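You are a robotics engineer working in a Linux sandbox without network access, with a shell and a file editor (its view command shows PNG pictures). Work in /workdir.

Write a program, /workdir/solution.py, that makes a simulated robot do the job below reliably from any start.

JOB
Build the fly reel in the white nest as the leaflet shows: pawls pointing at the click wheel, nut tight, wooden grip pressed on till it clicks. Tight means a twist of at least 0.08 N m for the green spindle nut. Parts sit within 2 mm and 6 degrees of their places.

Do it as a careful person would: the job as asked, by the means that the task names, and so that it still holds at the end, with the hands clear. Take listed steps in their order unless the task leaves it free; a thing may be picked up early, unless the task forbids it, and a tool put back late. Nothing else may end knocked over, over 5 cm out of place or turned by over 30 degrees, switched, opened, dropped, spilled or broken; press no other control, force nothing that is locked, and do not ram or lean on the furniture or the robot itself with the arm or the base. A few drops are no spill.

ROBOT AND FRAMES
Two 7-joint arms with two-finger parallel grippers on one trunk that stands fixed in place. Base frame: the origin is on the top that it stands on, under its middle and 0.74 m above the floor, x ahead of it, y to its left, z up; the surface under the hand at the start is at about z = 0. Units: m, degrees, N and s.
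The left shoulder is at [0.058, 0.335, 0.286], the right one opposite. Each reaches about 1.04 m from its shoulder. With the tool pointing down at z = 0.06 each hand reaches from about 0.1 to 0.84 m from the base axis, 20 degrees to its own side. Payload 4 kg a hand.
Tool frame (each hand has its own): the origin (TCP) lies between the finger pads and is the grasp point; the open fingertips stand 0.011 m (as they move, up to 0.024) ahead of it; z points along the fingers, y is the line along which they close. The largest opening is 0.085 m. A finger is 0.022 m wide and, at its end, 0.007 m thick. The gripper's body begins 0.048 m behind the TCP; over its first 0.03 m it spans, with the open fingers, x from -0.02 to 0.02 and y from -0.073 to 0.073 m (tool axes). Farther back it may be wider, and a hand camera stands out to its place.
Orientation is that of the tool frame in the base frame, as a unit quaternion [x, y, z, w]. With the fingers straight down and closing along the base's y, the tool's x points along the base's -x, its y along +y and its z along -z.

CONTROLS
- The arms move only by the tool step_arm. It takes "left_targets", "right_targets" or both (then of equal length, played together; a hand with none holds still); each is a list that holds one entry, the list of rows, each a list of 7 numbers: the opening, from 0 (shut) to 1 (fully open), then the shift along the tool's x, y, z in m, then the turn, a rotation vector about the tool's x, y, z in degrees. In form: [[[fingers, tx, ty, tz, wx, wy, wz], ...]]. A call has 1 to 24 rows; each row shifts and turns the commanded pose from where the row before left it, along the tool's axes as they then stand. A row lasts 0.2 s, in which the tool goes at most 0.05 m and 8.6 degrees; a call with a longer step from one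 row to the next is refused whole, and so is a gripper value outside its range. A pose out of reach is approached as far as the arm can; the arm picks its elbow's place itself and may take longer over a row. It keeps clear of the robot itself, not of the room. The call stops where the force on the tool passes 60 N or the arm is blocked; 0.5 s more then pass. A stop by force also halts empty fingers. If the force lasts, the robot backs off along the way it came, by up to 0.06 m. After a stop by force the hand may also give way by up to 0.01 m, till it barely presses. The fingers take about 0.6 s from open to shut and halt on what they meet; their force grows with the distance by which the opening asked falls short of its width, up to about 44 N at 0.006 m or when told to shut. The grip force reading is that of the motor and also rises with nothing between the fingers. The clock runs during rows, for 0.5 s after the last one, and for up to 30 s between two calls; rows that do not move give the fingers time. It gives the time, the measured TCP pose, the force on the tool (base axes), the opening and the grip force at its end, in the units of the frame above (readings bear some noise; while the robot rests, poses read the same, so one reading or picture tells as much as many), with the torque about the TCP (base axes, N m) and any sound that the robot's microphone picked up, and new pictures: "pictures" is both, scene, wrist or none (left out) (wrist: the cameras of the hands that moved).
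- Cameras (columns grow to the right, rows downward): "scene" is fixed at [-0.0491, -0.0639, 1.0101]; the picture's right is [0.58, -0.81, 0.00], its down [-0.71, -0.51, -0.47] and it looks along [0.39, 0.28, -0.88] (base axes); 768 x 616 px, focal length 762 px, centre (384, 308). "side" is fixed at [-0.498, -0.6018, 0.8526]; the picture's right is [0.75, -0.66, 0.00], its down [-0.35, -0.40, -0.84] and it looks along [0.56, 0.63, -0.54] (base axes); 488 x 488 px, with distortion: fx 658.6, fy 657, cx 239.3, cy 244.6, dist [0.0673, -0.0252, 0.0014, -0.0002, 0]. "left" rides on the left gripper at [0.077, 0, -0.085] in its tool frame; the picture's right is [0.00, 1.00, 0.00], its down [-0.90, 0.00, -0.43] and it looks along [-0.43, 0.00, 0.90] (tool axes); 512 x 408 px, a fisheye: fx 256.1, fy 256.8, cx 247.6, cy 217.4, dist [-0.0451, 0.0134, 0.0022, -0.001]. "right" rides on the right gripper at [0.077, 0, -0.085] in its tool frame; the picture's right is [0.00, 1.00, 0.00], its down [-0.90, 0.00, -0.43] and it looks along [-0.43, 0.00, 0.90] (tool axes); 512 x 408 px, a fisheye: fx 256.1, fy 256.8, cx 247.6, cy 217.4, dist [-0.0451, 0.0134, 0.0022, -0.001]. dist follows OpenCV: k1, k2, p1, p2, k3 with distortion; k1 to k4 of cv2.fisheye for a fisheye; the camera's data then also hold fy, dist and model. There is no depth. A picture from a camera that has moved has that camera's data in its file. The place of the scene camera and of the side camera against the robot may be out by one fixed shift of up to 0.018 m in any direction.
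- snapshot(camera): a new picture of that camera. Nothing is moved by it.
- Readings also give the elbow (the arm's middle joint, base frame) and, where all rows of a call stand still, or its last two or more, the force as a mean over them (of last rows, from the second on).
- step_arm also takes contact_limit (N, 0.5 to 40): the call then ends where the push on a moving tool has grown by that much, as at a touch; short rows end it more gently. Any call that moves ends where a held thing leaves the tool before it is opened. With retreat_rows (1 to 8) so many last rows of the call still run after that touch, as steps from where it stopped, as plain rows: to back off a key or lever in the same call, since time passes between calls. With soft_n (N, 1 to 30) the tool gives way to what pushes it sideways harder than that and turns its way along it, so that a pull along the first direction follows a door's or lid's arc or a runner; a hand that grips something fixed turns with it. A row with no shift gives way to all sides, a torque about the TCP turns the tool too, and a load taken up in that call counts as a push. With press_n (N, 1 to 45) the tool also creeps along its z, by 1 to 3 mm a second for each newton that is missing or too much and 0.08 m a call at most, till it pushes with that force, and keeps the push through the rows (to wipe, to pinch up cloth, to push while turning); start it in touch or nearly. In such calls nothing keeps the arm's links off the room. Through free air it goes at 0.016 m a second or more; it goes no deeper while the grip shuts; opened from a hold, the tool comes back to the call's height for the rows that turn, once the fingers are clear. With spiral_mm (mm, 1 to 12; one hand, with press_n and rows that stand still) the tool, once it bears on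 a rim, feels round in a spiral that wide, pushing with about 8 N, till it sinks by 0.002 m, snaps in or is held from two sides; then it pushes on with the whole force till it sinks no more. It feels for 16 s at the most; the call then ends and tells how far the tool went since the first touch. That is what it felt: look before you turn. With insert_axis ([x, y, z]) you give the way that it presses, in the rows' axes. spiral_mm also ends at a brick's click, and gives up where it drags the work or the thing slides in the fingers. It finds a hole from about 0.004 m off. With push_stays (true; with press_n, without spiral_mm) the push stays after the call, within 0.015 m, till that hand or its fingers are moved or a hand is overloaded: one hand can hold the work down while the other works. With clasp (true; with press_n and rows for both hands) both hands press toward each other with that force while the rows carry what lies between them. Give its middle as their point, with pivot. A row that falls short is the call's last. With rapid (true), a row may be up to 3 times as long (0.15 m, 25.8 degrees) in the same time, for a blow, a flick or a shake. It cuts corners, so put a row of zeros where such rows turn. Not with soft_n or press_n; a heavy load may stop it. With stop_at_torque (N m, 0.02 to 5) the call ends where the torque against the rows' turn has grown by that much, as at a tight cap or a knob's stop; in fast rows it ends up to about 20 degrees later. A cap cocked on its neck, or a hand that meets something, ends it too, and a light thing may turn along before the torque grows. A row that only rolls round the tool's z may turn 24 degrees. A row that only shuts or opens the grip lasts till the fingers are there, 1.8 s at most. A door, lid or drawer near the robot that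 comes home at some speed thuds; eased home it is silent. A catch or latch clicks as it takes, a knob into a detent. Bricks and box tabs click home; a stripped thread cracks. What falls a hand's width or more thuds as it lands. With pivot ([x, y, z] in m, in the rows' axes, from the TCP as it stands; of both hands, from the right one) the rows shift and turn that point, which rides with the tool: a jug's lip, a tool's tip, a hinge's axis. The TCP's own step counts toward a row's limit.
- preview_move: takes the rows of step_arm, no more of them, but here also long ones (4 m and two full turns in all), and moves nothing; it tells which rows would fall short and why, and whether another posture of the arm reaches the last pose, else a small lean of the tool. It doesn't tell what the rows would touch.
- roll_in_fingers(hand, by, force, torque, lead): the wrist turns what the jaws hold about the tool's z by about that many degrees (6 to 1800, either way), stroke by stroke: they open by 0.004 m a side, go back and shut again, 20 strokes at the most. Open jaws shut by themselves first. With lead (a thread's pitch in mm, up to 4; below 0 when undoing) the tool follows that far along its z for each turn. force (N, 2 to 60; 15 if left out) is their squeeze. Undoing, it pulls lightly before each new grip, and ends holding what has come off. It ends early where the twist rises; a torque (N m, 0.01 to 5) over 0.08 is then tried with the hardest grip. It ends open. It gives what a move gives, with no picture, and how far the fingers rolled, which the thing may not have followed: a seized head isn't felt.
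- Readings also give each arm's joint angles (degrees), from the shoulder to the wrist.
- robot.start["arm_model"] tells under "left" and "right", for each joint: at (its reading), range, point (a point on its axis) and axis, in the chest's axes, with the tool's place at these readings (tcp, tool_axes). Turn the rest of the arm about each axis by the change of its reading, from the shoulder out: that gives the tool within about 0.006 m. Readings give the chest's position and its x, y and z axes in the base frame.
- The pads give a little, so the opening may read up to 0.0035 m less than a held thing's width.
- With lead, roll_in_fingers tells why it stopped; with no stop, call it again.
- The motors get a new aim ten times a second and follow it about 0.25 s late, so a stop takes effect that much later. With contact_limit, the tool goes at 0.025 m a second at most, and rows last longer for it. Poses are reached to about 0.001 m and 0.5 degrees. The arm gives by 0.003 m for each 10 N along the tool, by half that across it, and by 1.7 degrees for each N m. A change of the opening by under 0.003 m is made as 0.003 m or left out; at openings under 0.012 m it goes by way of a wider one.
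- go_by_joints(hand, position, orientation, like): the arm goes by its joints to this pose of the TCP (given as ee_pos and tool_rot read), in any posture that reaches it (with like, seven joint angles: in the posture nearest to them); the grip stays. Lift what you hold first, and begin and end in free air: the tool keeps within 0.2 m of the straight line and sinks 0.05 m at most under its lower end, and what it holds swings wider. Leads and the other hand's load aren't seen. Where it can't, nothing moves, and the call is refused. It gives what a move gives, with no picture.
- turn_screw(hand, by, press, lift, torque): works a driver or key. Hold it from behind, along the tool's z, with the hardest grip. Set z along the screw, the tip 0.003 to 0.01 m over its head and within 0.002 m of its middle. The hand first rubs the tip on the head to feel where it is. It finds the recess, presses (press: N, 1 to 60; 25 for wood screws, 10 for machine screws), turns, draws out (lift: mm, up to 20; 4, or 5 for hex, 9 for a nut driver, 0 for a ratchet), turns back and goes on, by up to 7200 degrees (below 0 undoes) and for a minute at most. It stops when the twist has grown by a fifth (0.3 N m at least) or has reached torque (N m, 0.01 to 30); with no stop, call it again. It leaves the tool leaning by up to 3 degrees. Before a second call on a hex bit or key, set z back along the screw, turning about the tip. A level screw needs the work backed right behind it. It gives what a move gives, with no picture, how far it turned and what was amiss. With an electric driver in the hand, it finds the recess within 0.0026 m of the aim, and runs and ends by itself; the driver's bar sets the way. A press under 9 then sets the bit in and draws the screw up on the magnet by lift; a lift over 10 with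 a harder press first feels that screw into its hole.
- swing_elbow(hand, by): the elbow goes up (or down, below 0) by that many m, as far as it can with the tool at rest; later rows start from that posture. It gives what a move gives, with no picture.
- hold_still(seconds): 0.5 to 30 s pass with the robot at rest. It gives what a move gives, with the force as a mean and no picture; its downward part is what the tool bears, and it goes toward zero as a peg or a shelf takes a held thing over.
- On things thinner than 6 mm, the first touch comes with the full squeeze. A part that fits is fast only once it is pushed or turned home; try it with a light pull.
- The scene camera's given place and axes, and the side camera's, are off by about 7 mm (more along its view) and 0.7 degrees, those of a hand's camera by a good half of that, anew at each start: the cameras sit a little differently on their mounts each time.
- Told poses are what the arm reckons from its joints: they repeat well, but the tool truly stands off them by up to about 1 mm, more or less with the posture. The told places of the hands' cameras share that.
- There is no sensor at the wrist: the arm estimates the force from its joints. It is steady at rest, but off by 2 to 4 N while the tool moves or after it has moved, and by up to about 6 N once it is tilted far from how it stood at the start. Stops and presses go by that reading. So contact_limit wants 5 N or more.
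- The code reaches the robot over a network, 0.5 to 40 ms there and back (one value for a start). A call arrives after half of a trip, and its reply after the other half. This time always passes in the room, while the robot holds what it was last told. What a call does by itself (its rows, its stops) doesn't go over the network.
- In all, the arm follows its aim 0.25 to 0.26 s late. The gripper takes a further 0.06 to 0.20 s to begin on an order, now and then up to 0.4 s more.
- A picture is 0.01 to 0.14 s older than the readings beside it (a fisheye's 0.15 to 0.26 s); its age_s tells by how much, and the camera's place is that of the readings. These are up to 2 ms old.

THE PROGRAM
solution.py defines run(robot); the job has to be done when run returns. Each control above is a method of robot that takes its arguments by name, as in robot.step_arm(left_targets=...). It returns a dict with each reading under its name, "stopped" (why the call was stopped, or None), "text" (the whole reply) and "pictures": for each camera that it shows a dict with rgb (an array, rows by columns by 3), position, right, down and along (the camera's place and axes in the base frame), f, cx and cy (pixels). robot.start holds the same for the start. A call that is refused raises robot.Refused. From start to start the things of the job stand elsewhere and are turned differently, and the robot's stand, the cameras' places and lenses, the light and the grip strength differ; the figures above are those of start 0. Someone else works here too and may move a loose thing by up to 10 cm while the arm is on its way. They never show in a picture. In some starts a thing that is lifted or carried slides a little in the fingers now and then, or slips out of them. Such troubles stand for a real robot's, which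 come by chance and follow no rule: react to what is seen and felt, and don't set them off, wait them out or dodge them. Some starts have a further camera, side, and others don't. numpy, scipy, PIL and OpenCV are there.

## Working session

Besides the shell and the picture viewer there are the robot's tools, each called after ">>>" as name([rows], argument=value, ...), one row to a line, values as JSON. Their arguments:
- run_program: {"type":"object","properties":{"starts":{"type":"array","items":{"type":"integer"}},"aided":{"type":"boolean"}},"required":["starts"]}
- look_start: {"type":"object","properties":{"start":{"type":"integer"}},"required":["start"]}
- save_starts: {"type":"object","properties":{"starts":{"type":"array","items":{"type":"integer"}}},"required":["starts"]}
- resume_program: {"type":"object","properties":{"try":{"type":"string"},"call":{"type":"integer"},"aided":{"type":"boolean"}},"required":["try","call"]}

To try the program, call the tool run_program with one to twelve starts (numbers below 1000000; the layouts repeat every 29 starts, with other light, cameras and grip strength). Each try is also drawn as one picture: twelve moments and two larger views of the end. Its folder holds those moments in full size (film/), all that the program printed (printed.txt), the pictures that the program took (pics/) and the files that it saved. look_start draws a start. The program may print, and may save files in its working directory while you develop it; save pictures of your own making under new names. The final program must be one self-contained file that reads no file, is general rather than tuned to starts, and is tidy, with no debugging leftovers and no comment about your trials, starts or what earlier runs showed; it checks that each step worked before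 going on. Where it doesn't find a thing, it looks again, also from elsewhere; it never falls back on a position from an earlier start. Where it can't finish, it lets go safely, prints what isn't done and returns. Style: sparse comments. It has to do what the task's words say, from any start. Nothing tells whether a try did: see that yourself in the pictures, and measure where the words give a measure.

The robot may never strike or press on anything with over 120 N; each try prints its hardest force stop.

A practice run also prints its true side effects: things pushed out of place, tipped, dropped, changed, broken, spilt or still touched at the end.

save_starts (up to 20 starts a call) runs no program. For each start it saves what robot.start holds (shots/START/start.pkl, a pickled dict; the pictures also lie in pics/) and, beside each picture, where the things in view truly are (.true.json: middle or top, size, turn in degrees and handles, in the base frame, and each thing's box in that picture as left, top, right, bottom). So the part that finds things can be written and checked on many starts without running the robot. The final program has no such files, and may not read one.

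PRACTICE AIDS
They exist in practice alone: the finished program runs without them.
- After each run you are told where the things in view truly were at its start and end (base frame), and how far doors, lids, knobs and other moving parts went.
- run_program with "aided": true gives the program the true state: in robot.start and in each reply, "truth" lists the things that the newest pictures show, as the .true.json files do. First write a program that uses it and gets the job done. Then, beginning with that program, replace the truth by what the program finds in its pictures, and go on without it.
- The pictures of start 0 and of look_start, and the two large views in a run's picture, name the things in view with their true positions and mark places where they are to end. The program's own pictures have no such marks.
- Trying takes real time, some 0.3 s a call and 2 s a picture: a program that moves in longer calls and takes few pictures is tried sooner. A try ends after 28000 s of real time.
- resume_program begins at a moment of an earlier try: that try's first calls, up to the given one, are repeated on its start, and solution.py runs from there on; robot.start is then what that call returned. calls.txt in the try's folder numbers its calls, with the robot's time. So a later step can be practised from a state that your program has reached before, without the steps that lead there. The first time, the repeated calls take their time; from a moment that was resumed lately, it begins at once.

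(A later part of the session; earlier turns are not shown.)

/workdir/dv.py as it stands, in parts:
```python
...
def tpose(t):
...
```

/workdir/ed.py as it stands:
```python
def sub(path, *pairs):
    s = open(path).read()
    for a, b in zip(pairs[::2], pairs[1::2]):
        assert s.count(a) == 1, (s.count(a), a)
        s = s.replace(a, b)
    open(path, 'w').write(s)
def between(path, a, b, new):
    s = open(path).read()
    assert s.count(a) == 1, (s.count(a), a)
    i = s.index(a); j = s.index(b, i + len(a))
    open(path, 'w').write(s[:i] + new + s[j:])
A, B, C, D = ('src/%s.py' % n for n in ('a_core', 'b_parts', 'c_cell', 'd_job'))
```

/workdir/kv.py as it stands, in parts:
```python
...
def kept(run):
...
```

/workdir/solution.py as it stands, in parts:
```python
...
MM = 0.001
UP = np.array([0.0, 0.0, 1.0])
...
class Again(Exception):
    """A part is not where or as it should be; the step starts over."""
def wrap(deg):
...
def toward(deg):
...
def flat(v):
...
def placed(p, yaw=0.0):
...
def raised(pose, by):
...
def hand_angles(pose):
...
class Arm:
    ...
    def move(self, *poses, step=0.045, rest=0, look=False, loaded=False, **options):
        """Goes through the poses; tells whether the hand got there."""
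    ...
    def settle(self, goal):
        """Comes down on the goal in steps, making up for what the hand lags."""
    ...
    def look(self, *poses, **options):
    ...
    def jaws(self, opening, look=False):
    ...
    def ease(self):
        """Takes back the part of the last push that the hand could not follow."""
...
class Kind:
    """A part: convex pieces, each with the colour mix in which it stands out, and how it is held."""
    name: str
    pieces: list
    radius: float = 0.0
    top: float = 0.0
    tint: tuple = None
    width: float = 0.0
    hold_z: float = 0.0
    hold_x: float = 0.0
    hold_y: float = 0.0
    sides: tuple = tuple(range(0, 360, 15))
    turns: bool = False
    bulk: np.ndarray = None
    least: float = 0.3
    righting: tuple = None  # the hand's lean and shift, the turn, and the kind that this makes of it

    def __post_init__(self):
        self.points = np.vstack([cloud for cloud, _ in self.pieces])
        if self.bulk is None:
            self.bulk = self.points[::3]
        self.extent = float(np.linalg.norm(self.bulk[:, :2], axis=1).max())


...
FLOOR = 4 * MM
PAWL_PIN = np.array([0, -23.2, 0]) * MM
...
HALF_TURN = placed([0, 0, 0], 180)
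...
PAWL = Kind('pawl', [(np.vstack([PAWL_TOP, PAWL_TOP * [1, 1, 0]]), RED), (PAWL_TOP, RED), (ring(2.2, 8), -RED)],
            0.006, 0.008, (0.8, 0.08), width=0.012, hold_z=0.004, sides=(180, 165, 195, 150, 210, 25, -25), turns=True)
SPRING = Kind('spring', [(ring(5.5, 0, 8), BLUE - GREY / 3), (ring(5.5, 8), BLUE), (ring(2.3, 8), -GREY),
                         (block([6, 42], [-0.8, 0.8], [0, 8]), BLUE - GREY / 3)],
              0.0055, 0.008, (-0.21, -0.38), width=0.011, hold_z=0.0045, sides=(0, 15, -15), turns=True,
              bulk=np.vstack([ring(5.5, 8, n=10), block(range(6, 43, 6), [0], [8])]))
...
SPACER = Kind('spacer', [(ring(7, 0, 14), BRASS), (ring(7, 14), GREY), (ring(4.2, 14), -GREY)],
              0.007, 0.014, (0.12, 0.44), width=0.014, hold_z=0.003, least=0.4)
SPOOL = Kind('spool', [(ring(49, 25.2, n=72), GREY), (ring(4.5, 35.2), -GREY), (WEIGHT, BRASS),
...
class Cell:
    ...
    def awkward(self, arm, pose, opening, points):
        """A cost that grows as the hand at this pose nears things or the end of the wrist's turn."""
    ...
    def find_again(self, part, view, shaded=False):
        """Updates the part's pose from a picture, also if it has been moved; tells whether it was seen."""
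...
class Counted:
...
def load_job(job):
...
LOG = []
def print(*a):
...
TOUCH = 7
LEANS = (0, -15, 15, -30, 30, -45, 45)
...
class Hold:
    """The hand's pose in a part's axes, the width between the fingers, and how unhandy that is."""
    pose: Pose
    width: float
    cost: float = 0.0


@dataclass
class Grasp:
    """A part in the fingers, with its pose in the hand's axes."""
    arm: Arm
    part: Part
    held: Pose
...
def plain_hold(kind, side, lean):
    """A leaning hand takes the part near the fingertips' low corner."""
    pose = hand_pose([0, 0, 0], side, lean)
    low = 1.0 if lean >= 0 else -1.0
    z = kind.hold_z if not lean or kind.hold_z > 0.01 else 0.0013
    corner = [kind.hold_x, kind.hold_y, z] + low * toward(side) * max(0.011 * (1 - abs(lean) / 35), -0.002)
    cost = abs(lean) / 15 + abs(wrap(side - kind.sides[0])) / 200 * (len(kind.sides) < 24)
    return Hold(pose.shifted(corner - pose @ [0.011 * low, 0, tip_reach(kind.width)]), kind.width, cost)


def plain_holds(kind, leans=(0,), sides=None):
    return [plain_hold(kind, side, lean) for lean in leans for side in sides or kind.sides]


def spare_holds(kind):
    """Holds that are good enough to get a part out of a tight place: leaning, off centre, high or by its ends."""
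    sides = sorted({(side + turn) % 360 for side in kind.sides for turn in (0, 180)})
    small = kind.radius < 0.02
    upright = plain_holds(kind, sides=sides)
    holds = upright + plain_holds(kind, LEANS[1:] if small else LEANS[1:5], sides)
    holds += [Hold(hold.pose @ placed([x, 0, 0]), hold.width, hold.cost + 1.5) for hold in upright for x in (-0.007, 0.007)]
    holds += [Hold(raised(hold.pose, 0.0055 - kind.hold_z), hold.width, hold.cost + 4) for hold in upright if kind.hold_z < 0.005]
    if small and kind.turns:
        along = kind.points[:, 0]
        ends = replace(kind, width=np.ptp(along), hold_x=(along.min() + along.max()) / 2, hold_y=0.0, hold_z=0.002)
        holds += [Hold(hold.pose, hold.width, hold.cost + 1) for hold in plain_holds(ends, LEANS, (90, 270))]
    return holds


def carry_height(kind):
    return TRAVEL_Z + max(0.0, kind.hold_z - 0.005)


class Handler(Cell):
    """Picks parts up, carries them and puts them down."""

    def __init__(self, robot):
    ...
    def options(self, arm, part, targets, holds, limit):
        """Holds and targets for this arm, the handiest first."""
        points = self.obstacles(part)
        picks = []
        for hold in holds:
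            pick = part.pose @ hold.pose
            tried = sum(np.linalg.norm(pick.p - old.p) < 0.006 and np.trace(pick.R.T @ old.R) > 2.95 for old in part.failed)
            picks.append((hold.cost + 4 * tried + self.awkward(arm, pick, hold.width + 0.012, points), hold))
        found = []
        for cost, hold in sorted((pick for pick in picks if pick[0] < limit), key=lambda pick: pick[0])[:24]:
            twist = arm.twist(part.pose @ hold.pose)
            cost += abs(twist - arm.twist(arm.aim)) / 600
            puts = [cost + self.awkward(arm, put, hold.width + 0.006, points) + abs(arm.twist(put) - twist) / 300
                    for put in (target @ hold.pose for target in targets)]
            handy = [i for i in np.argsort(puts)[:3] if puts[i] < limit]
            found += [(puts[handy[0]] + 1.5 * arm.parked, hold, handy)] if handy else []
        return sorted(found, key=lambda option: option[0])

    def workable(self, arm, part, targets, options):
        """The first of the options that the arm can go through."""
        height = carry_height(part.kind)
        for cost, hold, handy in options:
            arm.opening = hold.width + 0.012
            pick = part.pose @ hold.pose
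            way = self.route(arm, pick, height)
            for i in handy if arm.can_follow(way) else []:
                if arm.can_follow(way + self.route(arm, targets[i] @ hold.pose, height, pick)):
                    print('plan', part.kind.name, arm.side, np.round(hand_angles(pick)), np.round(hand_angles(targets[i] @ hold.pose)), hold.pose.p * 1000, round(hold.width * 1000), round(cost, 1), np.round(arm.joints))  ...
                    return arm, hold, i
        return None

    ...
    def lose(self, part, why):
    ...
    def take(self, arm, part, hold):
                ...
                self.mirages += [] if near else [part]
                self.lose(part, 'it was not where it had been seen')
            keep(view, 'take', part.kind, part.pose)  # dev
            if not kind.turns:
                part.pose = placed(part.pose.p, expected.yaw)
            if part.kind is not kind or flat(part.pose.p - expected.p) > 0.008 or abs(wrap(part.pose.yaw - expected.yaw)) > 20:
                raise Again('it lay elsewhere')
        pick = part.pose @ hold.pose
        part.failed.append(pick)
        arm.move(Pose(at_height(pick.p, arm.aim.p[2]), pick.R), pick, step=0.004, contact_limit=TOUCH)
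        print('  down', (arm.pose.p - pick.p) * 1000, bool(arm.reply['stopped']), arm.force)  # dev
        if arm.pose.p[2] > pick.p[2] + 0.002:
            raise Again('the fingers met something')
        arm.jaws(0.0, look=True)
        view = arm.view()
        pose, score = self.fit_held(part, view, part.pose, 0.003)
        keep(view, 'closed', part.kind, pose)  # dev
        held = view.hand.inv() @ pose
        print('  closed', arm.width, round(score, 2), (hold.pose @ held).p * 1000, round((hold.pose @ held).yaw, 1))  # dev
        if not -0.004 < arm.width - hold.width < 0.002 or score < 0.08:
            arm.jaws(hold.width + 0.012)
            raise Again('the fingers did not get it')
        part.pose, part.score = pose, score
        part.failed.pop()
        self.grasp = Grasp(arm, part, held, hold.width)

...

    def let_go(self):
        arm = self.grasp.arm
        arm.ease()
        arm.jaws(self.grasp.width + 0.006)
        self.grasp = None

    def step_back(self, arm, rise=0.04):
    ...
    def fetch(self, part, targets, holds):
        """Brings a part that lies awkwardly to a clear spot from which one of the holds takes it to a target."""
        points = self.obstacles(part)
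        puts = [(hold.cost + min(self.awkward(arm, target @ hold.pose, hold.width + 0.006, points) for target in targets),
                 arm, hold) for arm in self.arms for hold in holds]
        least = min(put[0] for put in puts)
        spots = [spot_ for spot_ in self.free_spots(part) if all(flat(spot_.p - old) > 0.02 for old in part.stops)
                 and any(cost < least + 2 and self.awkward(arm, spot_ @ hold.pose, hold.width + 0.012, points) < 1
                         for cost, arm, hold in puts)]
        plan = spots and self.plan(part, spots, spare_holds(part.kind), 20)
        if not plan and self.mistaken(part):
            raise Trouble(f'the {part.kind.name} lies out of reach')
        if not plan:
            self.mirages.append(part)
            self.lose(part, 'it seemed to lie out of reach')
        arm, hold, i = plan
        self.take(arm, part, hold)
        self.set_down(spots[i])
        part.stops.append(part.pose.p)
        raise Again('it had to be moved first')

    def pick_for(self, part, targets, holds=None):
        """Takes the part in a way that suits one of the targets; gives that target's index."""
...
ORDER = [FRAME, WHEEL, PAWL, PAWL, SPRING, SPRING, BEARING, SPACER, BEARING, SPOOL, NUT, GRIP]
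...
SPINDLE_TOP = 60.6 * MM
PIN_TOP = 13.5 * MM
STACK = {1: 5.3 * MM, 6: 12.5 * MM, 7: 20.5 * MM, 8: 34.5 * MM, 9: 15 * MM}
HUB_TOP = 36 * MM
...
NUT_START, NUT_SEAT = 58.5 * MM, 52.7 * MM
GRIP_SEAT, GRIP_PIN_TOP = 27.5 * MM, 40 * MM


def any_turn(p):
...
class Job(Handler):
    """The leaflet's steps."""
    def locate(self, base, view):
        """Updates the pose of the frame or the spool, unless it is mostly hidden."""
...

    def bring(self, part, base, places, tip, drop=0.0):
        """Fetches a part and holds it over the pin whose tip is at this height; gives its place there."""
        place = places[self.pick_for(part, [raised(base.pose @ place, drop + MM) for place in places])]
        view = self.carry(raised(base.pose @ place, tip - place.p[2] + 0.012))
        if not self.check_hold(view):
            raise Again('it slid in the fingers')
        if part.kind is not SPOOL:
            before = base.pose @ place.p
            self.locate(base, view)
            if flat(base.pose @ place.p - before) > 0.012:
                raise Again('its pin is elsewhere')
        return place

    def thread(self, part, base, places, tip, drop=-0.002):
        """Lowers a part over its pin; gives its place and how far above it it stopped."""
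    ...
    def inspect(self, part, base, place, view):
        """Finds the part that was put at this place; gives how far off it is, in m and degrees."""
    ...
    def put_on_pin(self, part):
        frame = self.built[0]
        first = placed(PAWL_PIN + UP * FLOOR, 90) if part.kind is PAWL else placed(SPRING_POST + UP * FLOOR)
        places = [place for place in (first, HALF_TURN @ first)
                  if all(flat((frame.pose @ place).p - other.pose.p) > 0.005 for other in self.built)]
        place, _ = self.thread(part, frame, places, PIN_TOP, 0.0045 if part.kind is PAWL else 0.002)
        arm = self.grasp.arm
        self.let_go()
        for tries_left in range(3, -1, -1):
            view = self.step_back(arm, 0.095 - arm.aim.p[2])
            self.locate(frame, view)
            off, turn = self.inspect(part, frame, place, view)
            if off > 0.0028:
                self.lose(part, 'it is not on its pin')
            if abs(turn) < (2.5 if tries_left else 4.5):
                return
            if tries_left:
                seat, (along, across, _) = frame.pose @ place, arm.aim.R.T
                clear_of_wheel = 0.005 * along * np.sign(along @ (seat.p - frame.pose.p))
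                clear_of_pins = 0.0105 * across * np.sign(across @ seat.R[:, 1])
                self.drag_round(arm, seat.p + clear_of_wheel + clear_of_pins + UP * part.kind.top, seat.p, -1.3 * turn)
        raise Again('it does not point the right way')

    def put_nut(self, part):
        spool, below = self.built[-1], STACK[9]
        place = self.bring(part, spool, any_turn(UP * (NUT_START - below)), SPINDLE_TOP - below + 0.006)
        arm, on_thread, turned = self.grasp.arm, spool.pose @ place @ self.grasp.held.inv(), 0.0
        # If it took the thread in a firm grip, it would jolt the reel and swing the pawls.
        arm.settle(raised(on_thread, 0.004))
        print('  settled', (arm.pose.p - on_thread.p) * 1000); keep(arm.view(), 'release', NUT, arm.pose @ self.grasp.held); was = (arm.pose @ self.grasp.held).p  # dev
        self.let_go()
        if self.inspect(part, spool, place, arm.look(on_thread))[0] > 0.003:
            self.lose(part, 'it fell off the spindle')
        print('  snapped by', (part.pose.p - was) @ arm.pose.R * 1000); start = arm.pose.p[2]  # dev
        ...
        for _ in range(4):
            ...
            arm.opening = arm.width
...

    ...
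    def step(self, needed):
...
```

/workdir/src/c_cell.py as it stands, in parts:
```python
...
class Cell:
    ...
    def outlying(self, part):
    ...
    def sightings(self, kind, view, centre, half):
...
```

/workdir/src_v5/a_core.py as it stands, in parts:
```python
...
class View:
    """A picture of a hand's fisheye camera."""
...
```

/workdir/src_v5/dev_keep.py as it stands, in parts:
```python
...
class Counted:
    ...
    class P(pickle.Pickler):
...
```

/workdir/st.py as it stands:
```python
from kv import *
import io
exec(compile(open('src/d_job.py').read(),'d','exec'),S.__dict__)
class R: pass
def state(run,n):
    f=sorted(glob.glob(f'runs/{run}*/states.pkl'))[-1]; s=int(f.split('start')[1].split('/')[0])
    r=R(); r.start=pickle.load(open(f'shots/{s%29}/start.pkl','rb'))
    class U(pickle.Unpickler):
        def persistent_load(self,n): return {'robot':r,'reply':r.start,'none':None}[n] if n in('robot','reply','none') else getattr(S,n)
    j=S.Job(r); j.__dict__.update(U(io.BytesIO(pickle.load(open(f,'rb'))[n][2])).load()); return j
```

```bash
cd /workdir && cat feas.py; cat runs/047_start67/pics/020_right.json; python3 - <<'E'
from ed import *
sub(B,'''    hold_y: float = 0.0
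''','''    hold_y: float = 0.0
    hold_back: float = 0.0  # along the fingers' width, away from x
''',
'''width=0.012, hold_z=0.004, sides=(180, 165, 195, 150, 210, 25, -25), turns=True)''',
'''width=0.012, hold_z=0.0045, hold_back=0.004, sides=(165, 180, 150, -25), turns=True)''',
'''0.007, 0.014, (0.12, 0.44), width=0.014,''','''0.007, 0.014, (0.12, 0.44), width=0.0136,''')
sub(D,'''    cost: float = 0.0

''','''    cost: float = 0.0
    room: float = 0.012

    @property
    def opening(self):
        return self.width + self.room

''',
'''    cost = abs(lean) / 15 +''','''    corner -= kind.hold_back * toward(side) * np.sign(toward(side)[0]) * (not lean)
    cost = abs(lean) / 15 +''',
'''self.awkward(arm, pick, hold.width + 0.012, points), hold))''','''self.awkward(arm, pick, hold.opening, points), hold))''',
'''            arm.opening = hold.width + 0.012
            pick = part.pose @ hold.pose
            way''','''            arm.opening = hold.opening
            pick = part.pose @ hold.pose
            way''',
'''        arm.opening = hold.width + 0.012
        for near''','''        arm.opening = hold.width + 0.012
        for near''',
'''        part.failed.append(pick)
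''','''        part.failed.append(pick)
        if hold.opening < arm.opening:
            arm.jaws(hold.opening)
''',
'''        if not -0.004 < arm.width - hold.width < 0.002 or score < 0.08:
            arm.jaws(hold.width + 0.012)
''','''        if abs(arm.width - hold.width) > min(0.0022, 0.7 * hold.width) or score < 0.08:
            arm.jaws(hold.opening)
''',
'''self.awkward(arm, spot_ @ hold.pose, hold.width + 0.012, points) < 1''','''self.awkward(arm, spot_ @ hold.pose, hold.opening, points) < 1''')
between(D,'def spare_holds(kind):','def carry_height','''def spare_holds(kind):
    """Holds that are good enough to get a part out of a tight place: leaning, off centre, high, narrow or elsewhere on it."""
    small, along = kind.radius < 0.02, kind.points[:, 0]
    sides = (0, 15, -15, 30, -30) if kind is PAWL else kind.sides
    ways = [replace(kind, hold_back=0.0, sides=sorted({(side + turn) % 360 for side in sides for turn in (0, 180)}))]
    if small and kind.turns:
        ways.append(replace(ways[0], width=np.ptp(along), hold_x=(along.min() + along.max()) / 2, hold_y=0.0, hold_z=0.002,
                            sides=(90, 270)))
    if kind is SPRING:
        ways += [replace(kind, width=0.0016, hold_x=x, hold_z=0.002, sides=(0, 180)) for x in (0.025, 0.038)]
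    holds = []
    for way in ways:
        variants = plain_holds(way, LEANS[1:] if small else LEANS[1:5])
        for hold, x, z, room in itertools.product(plain_holds(way), (0, -0.007, 0.007),
                                                  {0, max(0, 0.0055 - way.hold_z)}, (0.012, 0.004)):
            variants.append(Hold(raised(hold.pose @ placed([x, 0, 0]), z), hold.width,
                                 hold.cost + 200 * abs(x) + 1000 * z + 400 * (0.012 - room), room))
        holds += [replace(hold, cost=hold.cost + (way is not ways[0])) for hold in variants]
    return holds


''')
sub(D,'''def plain_holds(kind, leans=(0,), sides=None):
    return [plain_hold(kind, side, lean) for lean in leans for side in sides or kind.sides]''',
'''def plain_holds(kind, leans=(0,)):
    return [plain_hold(kind, side, lean) for lean in leans for side in kind.sides]''',
'''    def let_go(self):
        arm = self.grasp.arm
        arm.ease()
        arm.jaws(self.grasp.width + 0.006)
''','''    def let_go(self, room=0.006):
        arm = self.grasp.arm
        arm.ease()
        arm.jaws(self.grasp.width + room)
''')
between(D,'''        place, _ = self.thread(part, frame, places, PIN_TOP''','''    def put_nut''','''        place, _ = self.thread(part, frame, places, PIN_TOP, 0.0005 if part.kind is PAWL else 0.002)
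        arm = self.grasp.arm
        self.let_go(NARROW if part.kind is PAWL else 0.006)
        for tries_left in range(3 if part.kind is PAWL else 0, -1, -1):
            view = self.step_back(arm, 0.095 - arm.aim.p[2])
            self.locate(frame, view)
            off, turn = self.inspect(part, frame, place, view)
            if off > 0.0028:
                self.lose(part, 'it is not on its pin')
            if abs(turn) < (3 if tries_left else 4):
                return
            if tries_left:
                self.turn_pawl(arm, part, -turn)
        raise Again('it does not point the right way')

    def turn_pawl(self, arm, pawl, by):
        """Grips a pawl on its pin and turns it."""
        side = min(PAWL.sides, key=lambda side: abs(wrap(pawl.pose.yaw + by + side - hand_angles(arm.aim)[0])))
        hold = plain_hold(PAWL, side + by / 2, 0).pose
        self.find_again(pawl, arm.look(raised(pawl.pose @ hold, 0.012)), True)
        pick = pawl.pose @ hold
        arm.settle(raised(pick, 0.006))
        arm.move(pick, step=0.003, contact_limit=TOUCH)
        print('  regrip', (arm.pose.p - pick.p) * 1000, bool(arm.reply['stopped']), arm.force, arm.width)  # dev
        if arm.pose.p[2] < pick.p[2] + 0.0015:
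            arm.jaws(0.0)
            arm.move(pawl.pose @ placed([0, 0, 0], by) @ hold, rest=1, loaded=True)
            arm.jaws(PAWL.width + NARROW)

''')
sub(D,'''PIN_TOP = 13.5 * MM
''','''PIN_TOP = 13.5 * MM
''','''GRIP_SEAT, GRIP_PIN_TOP = 27.5 * MM, 40 * MM
''','''GRIP_SEAT, GRIP_PIN_TOP = 27.5 * MM, 40 * MM
NARROW = 3.3 * MM  # how far the fingers can open between a pawl and the pins beside it
''')
E
grep -n "== state" runs/047_start70/log.txt; ./mk.sh resume 047_start70 3 && cat >> solution.py <<'E'

def run(robot):
    robot = Counted(robot)
    job = Job(robot); load_job(job)
    def truth(view, part):
        t = min((t for t in view.truth if t['name'] == 'red pawl'), key=lambda t: flat(np.array(t['centre']) - part.pose.p))
        F = [t for t in view.truth if t['name'] == 'fly reel frame'][0]
        return wrap(2 * (t['yaw'] - F['yaw'])) / 2, t['centre'], F['centre'], F['yaw']
    try:
        for n in range(2):
            job.step(ORDER[len(job.built):])
            part, frame = job.built[-1], job.built[0]
            arm = [a for a in job.arms if not a.parked][0]
            first = placed(PAWL_PIN + UP * FLOOR, 90)
            place = min((first, HALF_TURN @ first), key=lambda pl: flat((frame.pose @ pl).p - part.pose.p))
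            for by in (8, -8, -8, 8, 4, -4):
                job.turn_pawl(arm, part, by)
                view = job.step_back(arm, 0.095 - arm.aim.p[2])
                job.locate(frame, view); job.inspect(part, frame, place, view)
                print('by', by, truth(view, part))
    finally:
        builtins.print('\n'.join(l for l in LOG if 'base' not in l))
E
```

```text
from dv import *
import json,time
src=open('src/d_job.py').read()
exec(compile(src,'d','exec'),S.__dict__)
NE=json.load(open('nests.json'))
class R: pass
def job_for(s):
    r=R(); r.start=pickle.load(open(f'shots/{s}/start.pkl','rb'))
    j=S.Job(r); p,y=NE[str(s)]; j.set_nest(S.placed([*p,0],y))
    j.parts=[S.Part(KN[t['name']],tpose(t)) for t in truth(s) if t['name'] in KN]
    return j
def best(j,part,targets,holds,limit=20):
    o=[(x[0][0],a.side[0],x[0]) for a in j.arms for x in [j.options(a,part,targets,holds,limit)] if x]
    return min(o,key=lambda x:x[0]) if o else (99,'-',None)
if __name__=='__main__':
  for s in map(int,sys.argv[1:]) if len(sys.argv)>1 else range(29):
    j=job_for(s); F=j.nest@S.placed(S.SEAT); out=[]; n={}
    for i,k in enumerate(S.ORDER):
        c=[p for p in j.parts if p.kind.name==k.name]
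        if not c: out.append(k.name[:3]+' ?'); continue
        part=min(c,key=lambda p:S.flat(p.pose.p-j.nest.p)); leans=(0,); sides=None
        if k is S.FRAME: T=[F]; leans=S.LEANS
        elif k in (S.PAWL,S.SPRING):
            first=S.placed(S.PAWL_PIN+S.UP*(S.FLOOR+0.0055),90) if k is S.PAWL else S.placed(S.SPRING_POST+S.UP*(S.FLOOR+0.003))
            T=[F@x for x in (first,S.placed([0,0,0],180)@first) if all(S.flat((F@x).p-o.pose.p)>0.005 for o in j.built)]
        elif k is S.SPOOL: T=[F@S.placed(S.UP*0.016,-90)]
        elif k is S.NUT: T=S.any_turn(F.p+S.UP*0.058)
        elif k is S.GRIP: T=[x@S.LAID.inv() for x in j.free_spots(part)]; leans=(-55,); sides=(180,)
        else: T=S.any_turn(F.p+S.UP*(S.STACK[i]+0.001))
        c,a,o=best(j,part,T,S.plain_holds(part.kind,leans) if not sides else [S.plain_hold(part.kind,180,-55)]); txt=f'{k.name[:3]} {a}{c:.0f}'
        if c>9:
            c2,a2,_=best(j,part,j.free_spots(part),S.spare_holds(part.kind)); txt+=f'/{a2}{c2:.0f}'
            if c2>6: txt+=str((j.nest.inv()@part.pose.p)[:2].round(2))
        out.append(txt)
        j.parts.remove(part); part.pose=S.raised(T[o[2][0]] if o else T[0],-0.0055 if k is S.PAWL else -0.003 if k is S.SPRING else 0); j.built.append(part)
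    print(s,' '.join(out),flush=True)
{"position": [0.3454, -0.0087, 0.1856], "right": [-0.9961, -0.0885, -0.0021], "down": [-0.0808, 0.8987, 0.431], "along": [-0.0363, 0.4294, -0.9023], "f": 256.1, "cx": 247.6, "cy": 217.4, "fy": 256.8, "dist": [-0.0451, 0.0134, 0.0022, -0.001], "model": "fisheye", "age_s": 0.234}1:== state 0 frame call 3
14:== state 1 click wheel call 55
24:== state 2 click wheel call 67
35:== state 3 pawl call 79
52:== state 4 pawl call 103
63:== state 5 spring call 116
71:== state 6 spring call 125
75:== state 7 spring call 143
resume 047_start70 call 79 pawl
1642 solution.py
```

>>> resume_program(try="047_start70", call=79, aided=true)

```text
start 70: the program crashed; ended at 204 s after 12 calls; force stops 0; side effects: none; picture: runs/048_start70/film.png
truly, at the start (base frame, m): fly reel frame middle [0.342, 0.3, 0.031], turned -106.0 degrees; bronze click wheel middle [0.094, 0.013, 0.004], turned 15.0 degrees; red pawl middle [0.248, -0.139, 0.004], turned 141.0 degrees; pawl spring middle [0.156, 0.035, 0.004], turned 139.0 degrees; small spool bearing middle [0.24, 0.347, 0.004], turned 164.0 degrees; red pawl middle [0.083, -0.13, 0.004], turned -137.0 degrees; pawl spring middle [0.273, -0.016, 0.004], turned -180.0 degrees; small spool bearing middle [0.135, 0.12, 0.004], turned -109.0 degrees; brass bearing spacer middle [0.463, 0.137, 0.007], turned -150.0 degrees; fly reel spool middle [0.411, -0.087, 0.02], turned -172.0 degrees; green spindle nut middle [0.181, 0.09, 0.007], turned 26.0 degrees; wooden grip middle [0.237, 0.005, 0.007], turned 46.0 degrees; knurled rotor nut middle [0.359, -0.227, 0.007], turned -91.0 degrees; fly reel leaflet middle [0.585, 0.112, 0.133], turned -91.0 degrees; winged drag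 nut middle [0.408, -0.277, 0.01], turned -91.0 degrees; rusty bearing middle [0.289, -0.226, 0.006], turned -91.0 degrees
truly, at the end (base frame, m): fly reel frame middle [0.332, 0.119, 0.037], turned -91.0 degrees; bronze click wheel middle [0.325, 0.119, 0.016], turned 57.0 degrees; red pawl middle [0.321, -0.062, 0.004], turned 150.0 degrees; pawl spring middle [0.156, 0.035, 0.004], turned 139.0 degrees; small spool bearing middle [0.24, 0.347, 0.004], turned 164.0 degrees; red pawl middle [0.083, -0.13, 0.004], turned -137.0 degrees; pawl spring middle [0.273, -0.016, 0.004], turned -180.0 degrees; small spool bearing middle [0.135, 0.12, 0.004], turned -109.0 degrees; brass bearing spacer middle [0.463, 0.137, 0.007], turned -150.0 degrees; fly reel spool middle [0.411, -0.087, 0.02], turned -172.0 degrees; green spindle nut middle [0.181, 0.09, 0.007], turned 26.0 degrees; wooden grip middle [0.237, 0.005, 0.007], turned 46.0 degrees; rusty bearing middle [0.289, -0.226, 0.006], turned -91.0 degrees; knurled rotor nut middle [0.359, -0.227, 0.007], turned -91.0 degrees; blue bearing middle [0.218, -0.26, 0.006], turned -91.0 degrees; bearing retainer middle [0.338, -0.286, 0.005], turned -91.0 degrees
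plan pawl left [-40.  -0.] [-30.  -0.] [ 0.   0.  28.7] 12 0.1 [ 50.  23.  15. 124. -10.  34. -87.]
  seen [0.92 0.59] 0.0 0.7
  seen [-0.32 -0.13] 2.0 0.45
  down [-0.11 -0.69  0.  ] False [-0.5  0.   0.8]
  closed 0.012 0.18 [-0.19 -0.18  0.18] 0.3
  carried 0.012 0.19 [-0.    0.15  0.  ] 0.0
  lowered [0.11 0.18 2.98] True [2.1 1.4 1.7] 
  seen [0.12 0.07] -0.8 0.61
Traceback (most recent call last):
  File "solution.py", line 1653, in run
    job.step(ORDER[len(job.built):])
    ~~~~~~~~^^^^^^^^^^^^^^^^^^^^^^^^
  File "solution.py", line 1598, in step
    steps.get(kind, self.put_on_spindle)(part)
    ~~~~~~~~~~~~~~~~~~~~~~~~~~~~~~~~~~~~^^^^^^
  File "solution.py", line 1512, in put_on_pin
    place, _ = self.thread(part, frame, places, PIN_TOP, 0.0005 if part.kind is PAWL else 0.002)
               ~~~~~~~~~~~^^^^^^^^^^^^^^^^^^^^^^^^^^^^^^^^^^^^^^^^^^^^^^^^^^^^^^^^^^^^^^^^^^^^^^
  File "solution.py", line 1434, in thread
    place = self.bring(part, base, places, tip, max(drop, 0))
  File "solution.py", line 1421, in bring
    place = places[self.pick_for(part, [raised(base.pose @ place, drop + MM) for place in places])]
                   ~~~~~~~~~~~~~^^^^^^^^^^^^^^^^^^^^^^^^^^^^^^^^^^^^^^^^^^^^^^^^^^^^^^^^^^^^^^^^^^
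  File "solution.py", line 1361, in pick_for
    arm, hold, i = self.plan(part, targets, holds, 10) or self.fetch(part, targets, holds)
                                                          ~~~~~~~~~~^^^^^^^^^^^^^^^^^^^^^^
  File "solution.py", line 1356, in fetch
    raise Again('it had to be moved first')
<run_path>.Again: it had to be moved first
```

```bash
cd /workdir && python3 - <<'E'
from ed import *
sub(D,'''    def bring(self, part, base, places, tip, drop=0.0):
        """Fetches a part and holds it over the pin whose tip is at this height; gives its place there."""
        place = places[self.pick_for(part, [raised(base.pose @ place, drop + MM) for place in places])]
''','''    def bring(self, part, base, places, tip):
        """Fetches a part and holds it over the pin whose tip is at this height; gives its place there."""
        guided = {PAWL: 0.005, SPRING: 0.003}.get(part.kind, MM)
        place = places[self.pick_for(part, [raised(base.pose @ place, guided) for place in places])]
''','''        place = self.bring(part, base, places, tip, max(drop, 0))''','''        place = self.bring(part, base, places, tip)''')
E
./mk.sh resume 047_start70 3 && cat > x_pawl.py <<'E'

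def run(robot):
    robot = Counted(robot)
    job = Job(robot); load_job(job)
    def truth(view, part):
        t = min((t for t in view.truth if t['name'] == 'red pawl'), key=lambda t: flat(np.array(t['centre']) - part.pose.p))
        F = [t for t in view.truth if t['name'] == 'fly reel frame'][0]
        return wrap(2 * (t['yaw'] - F['yaw'])) / 2, t['centre'], F['centre'], F['yaw']
    try:
        for n in range(2):
            for _ in range(4):
                try:
                    job.step(ORDER[len(job.built):]); break
                except Again as e: print(e)
            part, frame = job.built[-1], job.built[0]
            arm = [a for a in job.arms if not a.parked][0]
            first = placed(PAWL_PIN + UP * FLOOR, 90)
            place = min((first, HALF_TURN @ first), key=lambda pl: flat((frame.pose @ pl).p - part.pose.p))
            for by in (8, -8, -8, 8, 4, -4):
                job.turn_pawl(arm, part, by)
                view = job.step_back(arm, 0.095 - arm.aim.p[2])
                job.locate(frame, view); job.inspect(part, frame, place, view)
                print('by', by, truth(view, part))
    finally:
        builtins.print('\n'.join(l for l in LOG if 'base' not in l))
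E
cat x_pawl.py >> solution.py
```

```text
resume 047_start70 call 79 pawl
1643 solution.py
```

>>> resume_program(try="047_start70", call=79, aided=true)

```text
start 70: the program ran to its end; ended at 368 s after 130 calls; force stops 0; side effects: none; picture: runs/049_start70/film.png
truly, at the start (base frame, m): fly reel frame middle [0.342, 0.3, 0.031], turned -106.0 degrees; bronze click wheel middle [0.094, 0.013, 0.004], turned 15.0 degrees; red pawl middle [0.248, -0.139, 0.004], turned 141.0 degrees; pawl spring middle [0.156, 0.035, 0.004], turned 139.0 degrees; small spool bearing middle [0.24, 0.347, 0.004], turned 164.0 degrees; red pawl middle [0.083, -0.13, 0.004], turned -137.0 degrees; pawl spring middle [0.273, -0.016, 0.004], turned -180.0 degrees; small spool bearing middle [0.135, 0.12, 0.004], turned -109.0 degrees; brass bearing spacer middle [0.463, 0.137, 0.007], turned -150.0 degrees; fly reel spool middle [0.411, -0.087, 0.02], turned -172.0 degrees; green spindle nut middle [0.181, 0.09, 0.007], turned 26.0 degrees; wooden grip middle [0.237, 0.005, 0.007], turned 46.0 degrees; knurled rotor nut middle [0.359, -0.227, 0.007], turned -91.0 degrees; fly reel leaflet middle [0.585, 0.112, 0.133], turned -91.0 degrees; winged drag nut middle [0.408, -0.277, 0.01], turned -91.0 degrees; rusty bearing middle [0.289, -0.226, 0.006], turned -91.0 degrees
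truly, at the end (base frame, m): fly reel frame middle [0.331, 0.118, 0.037], turned -89.0 degrees; bronze click wheel middle [0.323, 0.119, 0.016], turned 59.0 degrees; red pawl middle [0.323, 0.098, 0.014], turned -76.0 degrees; pawl spring middle [0.156, 0.035, 0.004], turned 139.0 degrees; small spool bearing middle [0.24, 0.347, 0.004], turned 164.0 degrees; red pawl middle [0.323, 0.139, 0.014], turned 94.0 degrees; pawl spring middle [0.273, -0.016, 0.004], turned -180.0 degrees; small spool bearing middle [0.135, 0.12, 0.004], turned -109.0 degrees; brass bearing spacer middle [0.463, 0.137, 0.007], turned -150.0 degrees; fly reel spool middle [0.411, -0.087, 0.02], turned -172.0 degrees; green spindle nut middle [0.181, 0.09, 0.007], turned 26.0 degrees; wooden grip middle [0.237, 0.005, 0.007], turned 46.0 degrees; fly reel leaflet middle [0.585, 0.112, 0.133], turned -91.0 degrees; rusty bearing middle [0.289, -0.226, 0.006], turned -91.0 degrees; knurled rotor nut middle [0.359, -0.227, 0.007], turned -91.0 degrees; purple disc box middle [0.099, 0.502, 0.022], turned -91.0 degrees
.  34. -87.]
  seen [0.75 0.55] 1.5 0.7
  seen [-0.19  0.15] -0.7 0.47
  down [-0.18 -0.55 -0.1 ] False [ 0.5 -0.6  1.7]
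  closed 0.012 0.18 [-0.13 -0.15  0.01] 0.1
  carried 0.012 0.26 [0.   0.09 0.  ] -0.0
  lowered [-0.69 -0.32 -0.3 ] False [-0.6 -0.3  0.3] 
  placed [0.78 0.37] -0.1 0.8
  regrip [0.3 0.2 0. ] False [ 1.7 -0.9  2.1] 0.0156
  placed [ 0.53 -0.06] 10.6 0.79
by 8 (10.0, [0.323, 0.097, 0.014], [0.332, 0.118, 0.037], -91.0)
  regrip [0.08 0.29 3.2 ] True [-1.2  0.6  2.5] 0.0156
  placed [ 0.57 -0.16] 10.6 0.82
by -8 (10.0, [0.323, 0.097, 0.014], [0.332, 0.118, 0.037], -91.0)
  regrip [ 0.07 -0.36  2.6 ] True [ 0.9 -0.6  3. ] 0.0156
  placed [ 0.57 -0.17] 10.5 0.78
by -8 (10.0, [0.324, 0.097, 0.014], [0.332, 0.118, 0.037], -91.0)
  regrip [-0.18 -0.66  0.8 ] False [-0.5  0.3  3.5] 0.0156
  placed [ 0.63 -0.04] 19.2 0.79
by 8 (17.0, [0.324, 0.097, 0.014], [0.332, 0.118, 0.037], -89.0)
  regrip [-0.88 -0.17  1.5 ] False [0.3 0.4 3.2] 0.0152
  placed [ 0.57 -0.02] 18.1 0.8
by 4 (17.0, [0.324, 0.097, 0.014], [0.332, 0.118, 0.037], -89.0)
  regrip [-0.25 -0.88  1.3 ] False [-0.5  1.   2.3] 0.0156
  placed [ 0.88 -0.1 ] 14.5 0.8
by -4 (13.0, [0.324, 0.098, 0.014], [0.332, 0.118, 0.037], -89.0)
plan pawl left [217.  -0.] [91. -0.] [-4.   0.  28.7] 12 3.6 [ 24.  28. -24. 120.  20.  36.  30.]
  seen [ 0.43 -0.76] 5.1 0.69
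  seen [-0.24  0.4 ] 0.0 0.5
  down [-0.58  0.14 -0.6 ] False [1.1 0.7 1.3]
  closed 0.012 0.21 [-0.96  0.35  0.46] -0.3
  carried 0.012 0.25 [ 0.06 -0.32  0.  ] -0.0
  lowered [ 0.33 -0.96 -0.42] False [2.1 0.4 2.6] 
  placed [0.79 0.62] 0.0 0.78
  regrip [-0.26  0.33  0.2 ] False [0.6 0.  1. ] 0.0156
  placed [0.59 0.33] 9.8 0.81
by 8 (9.0, [0.323, 0.139, 0.014], [0.331, 0.118, 0.037], -89.0)
  regrip [ 1.32 -0.32  0.4 ] False [3.8 1.2 3.2] 0.0152
  placed [0.65 0.49] 0.6 0.78
by -8 (0.0, [0.323, 0.139, 0.014], [0.331, 0.118, 0.037], -89.0)
  regrip [-0.13  0.94 -0.4 ] False [3.2 0.2 1.6] 0.0156
  placed [0.63 0.47] -7.4 0.79
by -8 (-7.0, [0.323, 0.139, 0.014], [0.331, 0.118, 0.037], -89.0)
  regrip [ 0.13 -0.12  0.2 ] False [0.4 0.5 0. ] 0.0156
  placed [0.62 0.51] 1.6 0.8
by 8 (1.0, [0.323, 0.139, 0.014], [0.331, 0.118, 0.037], -89.0)
  regrip [-0.22  0.24 -0.6 ] False [1.  0.6 1.2] 0.0156
  placed [0.74 0.49] 5.9 0.77
by 4 (6.0, [0.323, 0.139, 0.014], [0.331, 0.118, 0.037], -89.0)
  regrip [0.22 0.59 0.1 ] False [-0.2  0.9  1.9] 0.0156
  placed [0.61 0.01] 2.7 0.8
by -4 (3.0, [0.323, 0.139, 0.014], [0.331, 0.118, 0.037], -89.0)
```

```bash
cd /workdir && python3 - <<'E'
from ed import *
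sub(D,'''        side = min(PAWL.sides, key=lambda side:''','''        side = min((163, -20), key=lambda side:''')
E
cat > sv.py <<'E'
from st import *
import json
def first_survey(run):
    d=sorted(glob.glob(f'runs/{run}*'))[-1]
    j=state(run,1); K=kept(run); views=[]
    t0=K[0][3].told.p
    for f in sorted(glob.glob(d+'/pics/*.json')):
        side=f.split('_')[-1][:-5]
        if side not in('left','right') or '/000_' in f: continue
        pic=json.load(open(f))
        if np.linalg.norm(pic['position']-t0)<1e-4: break
        if not 0.27<pic['position'][2]<0.345: continue
        pic['rgb']=cv2.imread(f[:-4]+'png')[...,::-1]
        arm=[a for a in j.arms if a.side==side][0]
        views.append(S.View(pic,arm.fix,arm.gains))
    j.built=[]; j.fallen=set(); j.mirages=[]
    return j,views,int(d.split('start')[1])
def work(run):
    try: j,views,s=first_survey(run)
    except Exception as e: return f'{run} {e!r}'
    T=[t for t in truth(s%29) if t['name'] in KN]; out=[]
    for kind in dict.fromkeys(S.ORDER):
        found=[(i,p) for i,v in enumerate(views) for p in j.sightings(kind,v,v.pose.p,0.26)]
        done=[]
        for i,p in sorted(found,key=lambda x:-x[1].score):
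            if any(S.flat(p.pose.p-q.pose.p)<0.006 for q in done): continue
            done.append(p)
            votes=len({k for k,q in found if S.flat(p.pose.p-q.pose.p)<0.006})
            real=min([S.flat(tpose(t).p-p.pose.p) for t in T if KN[t['name']].name==kind.name]+[9])<0.008
            out.append((kind.name,real,votes,round(p.score,2),(p.pose.p[:2]*1000).round().tolist(),bool(j.outlying(p))))
    return run,len(views),out
if __name__=='__main__':
    from multiprocessing import Pool
    runs=[f.split('/')[1] for f in sorted(glob.glob('runs/04[57]*/states.pkl'))]
    with Pool(2) as P: R=P.map(work,runs)
    pickle.dump(R,open('v/votes.pkl','wb'))
    for r in R:
        if isinstance(r,str): print(r); continue
        print(r[0],r[1],'real',[(n[:3],v,s) for n,real,v,s,p,o in r[2] if real and v<4],'FALSE',[(n[:3],v,s,p,'o'*o) for n,real,v,s,p,o in r[2] if not real])
E
time python3 sv.py
```

```text
045_start58 6 real [('paw', 2, 0.59), ('spr', 2, 0.58), ('bea', 3, 1.0), ('bea', 3, 0.99), ('spo', 2, 0.78)] FALSE [('spr', 1, 0.36, [103.0, 620.0], 'o'), ('spr', 2, 0.35, [316.0, 643.0], 'o'), ('spr', 1, 0.33, [281.0, 639.0], 'o'), ('spr', 1, 0.32, [289.0, 640.0], 'o'), ('spr', 2, 0.31, [138.0, 624.0], 'o'), ('spr', 1, 0.31, [216.0, 631.0], 'o'), ('spr', 1, 0.3, [169.0, 627.0], 'o'), ('spr', 2, 0.3, [190.0, 629.0], 'o'), ('bea', 1, 0.61, [243.0, 199.0], ''), ('bea', 2, 0.59, [361.0, 207.0], ''), ('spa', 1, 0.46, [375.0, -77.0], 'o')]
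045_start59 6 real [('spr', 2, 0.64), ('spr', 3, 0.59), ('bea', 3, 0.8), ('spa', 2, 0.61), ('spo', 3, 0.89)] FALSE [('spr', 1, 0.37, [213.0, 550.0], 'o'), ('spr', 2, 0.35, [391.0, 539.0], 'o'), ('spr', 1, 0.35, [421.0, 537.0], 'o'), ('spr', 1, 0.32, [279.0, 545.0], 'o'), ('spr', 1, 0.32, [295.0, 544.0], 'o'), ('spr', 2, 0.32, [353.0, 541.0], 'o'), ('spr', 1, 0.31, [401.0, 538.0], 'o'), ('spr', 1, 0.31, [363.0, 540.0], 'o'), ('spr', 1, 0.31, [329.0, 542.0], 'o'), ('bea', 1, 0.54, [393.0, 95.0], ''), ('bea', 1, 0.51, [402.0, 221.0], '')]
045_start60 6 real [('paw', 2, 0.7), ('paw', 2, 0.63), ('spr', 2, 0.64), ('spa', 3, 0.65), ('spo', 3, 0.92)] FALSE [('spr', 2, 0.36, [452.0, 453.0], 'o'), ('spr', 1, 0.34, [241.0, 473.0], 'o'), ('spr', 1, 0.33, [416.0, 457.0], 'o'), ('spr', 1, 0.32, [434.0, 455.0], 'o'), ('spr', 1, 0.3, [337.0, 464.0], 'o'), ('spr', 1, 0.3, [277.0, 470.0], 'o'), ('spr', 1, 0.3, [352.0, 463.0], 'o'), ('spr', 1, 0.3, [396.0, 459.0], 'o'), ('bea', 2, 0.6, [416.0, 132.0], ''), ('bea', 2, 0.53, [422.0, 139.0], '')]
045_start61 6 real [('fra', 3, 0.47), ('cli', 3, 0.77), ('paw', 3, 0.76), ('spr', 2, 0.57)] FALSE [('spr', 1, 0.38, [131.0, 717.0], 'o'), ('spr', 2, 0.35, [344.0, 727.0], 'o'), ('spr', 1, 0.33, [166.0, 719.0], 'o'), ('spr', 1, 0.33, [233.0, 722.0], 'o'), ('spr', 1, 0.33, [244.0, 722.0], 'o'), ('spr', 1, 0.33, [257.0, 723.0], 'o'), ('spr', 1, 0.32, [310.0, 726.0], 'o'), ('spr', 1, 0.31, [199.0, 720.0], 'o'), ('bea', 1, 0.58, [359.0, 399.0], ''), ('bea', 2, 0.54, [238.0, 395.0], '')]
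045_start62 6 real [('paw', 3, 0.66), ('paw', 3, 0.52), ('bea', 3, 0.9), ('spo', 3, 0.91), ('gri', 2, 0.68)] FALSE [('spr', 1, 0.41, [214.0, 58.0], ''), ('spr', 2, 0.34, [429.0, 428.0], 'o'), ('spr', 1, 0.32, [220.0, 454.0], 'o'), ('spr', 1, 0.3, [392.0, 433.0], 'o')]
045_start63 6 real [('spr', 3, 0.73), ('spr', 3, 0.72), ('bea', 2, 0.89), ('spo', 3, 0.93)] FALSE [('spr', 1, 0.5, [89.0, 93.0], ''), ('spr', 1, 0.39, [128.0, 478.0], 'o'), ('spr', 1, 0.36, [160.0, 480.0], 'o'), ('spr', 2, 0.35, [337.0, 493.0], 'o'), ('spr', 1, 0.32, [226.0, 485.0], 'o'), ('bea', 1, 0.61, [244.0, 158.0], ''), ('gri', 1, 0.48, [290.0, -236.0], 'o')]
045_start64 6 real [('fra', 3, 0.52), ('cli', 2, 0.69), ('paw', 2, 0.57), ('paw', 2, 0.53), ('spr', 2, 0.74), ('spr', 3, 0.64), ('spr', 1, 0.48), ('bea', 2, 0.86), ('bea', 2, 0.75), ('spo', 2, 0.92), ('nut', 2, 0.64), ('gri', 2, 0.58), ('gri', 3, 0.53)] FALSE [('spr', 2, 0.37, [426.0, 450.0], 'o'), ('spr', 1, 0.37, [215.0, 461.0], 'o'), ('spr', 2, 0.35, [391.0, 448.0], 'o'), ('spr', 1, 0.33, [404.0, 447.0], 'o'), ('spr', 1, 0.32, [353.0, 453.0], 'o'), ('spr', 1, 0.32, [369.0, 449.0], 'o'), ('spr', 1, 0.32, [326.0, 455.0], 'o'), ('spr', 1, 0.31, [337.0, 451.0], 'o'), ('bea', 2, 0.59, [393.0, 12.0], ''), ('bea', 1, 0.57, [409.0, 133.0], ''), ('nut', 2, 0.65, [132.0, 71.0], '')]
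045_start65 6 real [('paw', 2, 0.62), ('paw', 2, 0.62), ('bea', 3, 0.91), ('spa', 3, 0.76), ('spo', 2, 0.87)] FALSE [('spr', 1, 0.44, [442.0, 132.0], ''), ('spr', 1, 0.39, [182.0, 575.0], 'o'), ('spr', 2, 0.38, [393.0, 573.0], 'o'), ('spr', 1, 0.33, [270.0, 574.0], 'o'), ('spr', 1, 0.31, [382.0, 575.0], 'o'), ('spr', 1, 0.3, [296.0, 576.0], 'o'), ('bea', 1, 0.6, [393.0, 246.0], ''), ('bea', 1, 0.52, [275.0, 245.0], '')]
047_start65 6 real [('paw', 2, 0.62), ('paw', 2, 0.58), ('bea', 3, 0.9), ('spo', 2, 0.87)] FALSE [('spr', 1, 0.5, [440.0, 126.0], ''), ('spr', 1, 0.4, [183.0, 575.0], 'o'), ('spr', 1, 0.33, [393.0, 575.0], 'o'), ('spr', 1, 0.33, [271.0, 574.0], 'o'), ('spr', 1, 0.33, [359.0, 575.0], 'o'), ('spr', 1, 0.32, [347.0, 573.0], 'o'), ('spr', 1, 0.3, [295.0, 576.0], 'o'), ('bea', 1, 0.61, [393.0, 245.0], ''), ('bea', 1, 0.53, [276.0, 246.0], ''), ('bea', 1, 0.5, [389.0, 256.0], '')]
047_start66 6 real [('fra', 3, 0.48), ('cli', 2, 0.76), ('spr', 2, 0.69), ('spr', 2, 0.69), ('bea', 2, 0.91), ('spo', 3, 0.93), ('nut', 3, 0.7)] FALSE [('spr', 2, 0.38, [433.0, 444.0], 'o'), ('spr', 1, 0.37, [297.0, -221.0], ''), ('spr', 1, 0.37, [222.0, 461.0], 'o'), ('spr', 1, 0.32, [394.0, 445.0], 'o'), ('spr', 1, 0.31, [388.0, 445.0], 'o'), ('spr', 1, 0.31, [372.0, 446.0], 'o'), ('spr', 1, 0.31, [355.0, 448.0], 'o'), ('bea', 1, 0.64, [389.0, 2.0], ''), ('nut', 1, 0.31, [406.0, 213.0], '')]
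047_start67 6 real [('fra', 3, 0.47), ('cli', 3, 0.75), ('paw', 3, 0.72), ('paw', 2, 0.61), ('bea', 3, 0.98), ('bea', 3, 0.85), ('spa', 2, 0.76), ('spo', 3, 0.88)] FALSE [('spr', 1, 0.45, [283.0, -133.0], ''), ('spr', 1, 0.35, [220.0, 454.0], 'o'), ('spr', 1, 0.34, [429.0, 431.0], 'o'), ('spr', 1, 0.33, [396.0, 435.0], 'o'), ('spr', 1, 0.32, [257.0, 450.0], 'o'), ('spr', 1, 0.3, [332.0, 442.0], 'o'), ('bea', 1, 0.63, [382.0, -6.0], ''), ('bea', 2, 0.54, [398.0, 117.0], ''), ('bea', 1, 0.51, [280.0, 122.0], ''), ('gri', 1, 0.73, [241.0, -191.0], '')]
047_start68 6 real [('fra', 3, 0.54), ('bea', 1, 0.97), ('spo', 2, 0.95), ('nut', 3, 0.66)] FALSE [('spr', 1, 0.37, [209.0, 471.0], 'o'), ('spr', 2, 0.37, [419.0, 458.0], 'o'), ('spr', 1, 0.33, [242.0, 468.0], 'o'), ('spr', 1, 0.32, [383.0, 460.0], 'o'), ('bea', 1, 0.55, [389.0, 16.0], ''), ('bea', 1, 0.52, [283.0, 149.0], ''), ('bea', 1, 0.52, [312.0, -208.0], '')]
047_start69 6 real [('fra', 3, 0.52), ('cli', 2, 0.76), ('bea', 2, 0.85), ('spa', 3, 0.77), ('spo', 3, 0.89), ('nut', 3, 0.7), ('gri', 2, 0.71)] FALSE [('spr', 1, 0.56, [425.0, 36.0], ''), ('spr', 1, 0.47, [429.0, 29.0], ''), ('spr', 2, 0.38, [417.0, 520.0], 'o'), ('spr', 1, 0.36, [207.0, 525.0], 'o'), ('spr', 2, 0.35, [384.0, 520.0], 'o'), ('spr', 1, 0.34, [352.0, 521.0], 'o'), ('spr', 1, 0.34, [377.0, 522.0], 'o'), ('spr', 1, 0.33, [319.0, 523.0], 'o'), ('spr', 1, 0.32, [252.0, 524.0], 'o'), ('spr', 1, 0.31, [294.0, 523.0], 'o'), ('bea', 1, 0.61, [404.0, 79.0], ''), ('gri', 1, 0.43, [304.0, -206.0], 'o')]
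047_start70 6 real [('cli', 2, 0.74), ('paw', 2, 0.63), ('spr', 3, 0.72), ('bea', 3, 0.76), ('spo', 3, 0.92)] FALSE [('spr', 1, 0.35, [178.0, 501.0], 'o'), ('spr', 2, 0.32, [387.0, 498.0], 'o'), ('spr', 1, 0.31, [212.0, 500.0], 'o'), ('spr', 1, 0.3, [354.0, 498.0], 'o'), ('bea', 1, 0.6, [386.0, 175.0], '')]
047_start71 6 real [('fra', 3, 0.53), ('cli', 3, 0.67), ('paw', 2, 0.63), ('spr', 2, 0.69), ('spa', 1, 0.47), ('spo', 3, 0.95)] FALSE [('spr', 1, 0.5, [235.0, -140.0], ''), ('spr', 1, 0.45, [259.0, -157.0], ''), ('spr', 1, 0.39, [242.0, -148.0], ''), ('spr', 1, 0.36, [135.0, 474.0], 'o'), ('spr', 2, 0.33, [347.0, 483.0], 'o'), ('spr', 1, 0.32, [312.0, 479.0], 'o'), ('bea', 1, 0.69, [38.0, 212.0], ''), ('bea', 1, 0.53, [369.0, -26.0], ''), ('bea', 1, 0.51, [241.0, 161.0], '')]
047_start72 6 real [('fra', 3, 0.5), ('cli', 3, 0.78), ('paw', 3, 0.69), ('paw', 2, 0.68), ('spr', 2, 0.65), ('spr', 2, 0.55), ('bea', 3, 0.94), ('bea', 3, 0.9), ('spa', 3, 0.6), ('spo', 3, 0.96), ('nut', 3, 0.56)] FALSE [('spr', 1, 0.45, [511.0, -52.0], ''), ('spr', 1, 0.39, [162.0, 539.0], 'o'), ('spr', 2, 0.36, [372.0, 557.0], 'o'), ('spr', 1, 0.36, [196.0, 542.0], 'o'), ('spr', 2, 0.33, [337.0, 554.0], 'o'), ('spr', 1, 0.32, [260.0, -141.0], ''), ('spr', 1, 0.32, [206.0, 543.0], 'o'), ('spr', 1, 0.31, [361.0, 555.0], 'o'), ('bea', 1, 0.66, [396.0, 230.0], ''), ('bea', 1, 0.6, [404.0, 122.0], ''), ('bea', 1, 0.59, [279.0, 219.0], ''), ('bea', 1, 0.55, [367.0, -53.0], ''), ('bea', 1, 0.5, [360.0, -54.0], ''), ('bea', 1, 0.5, [316.0, -50.0], '')]
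real	1m10.983s
user	2m11.891s
sys	0m6.724s
```

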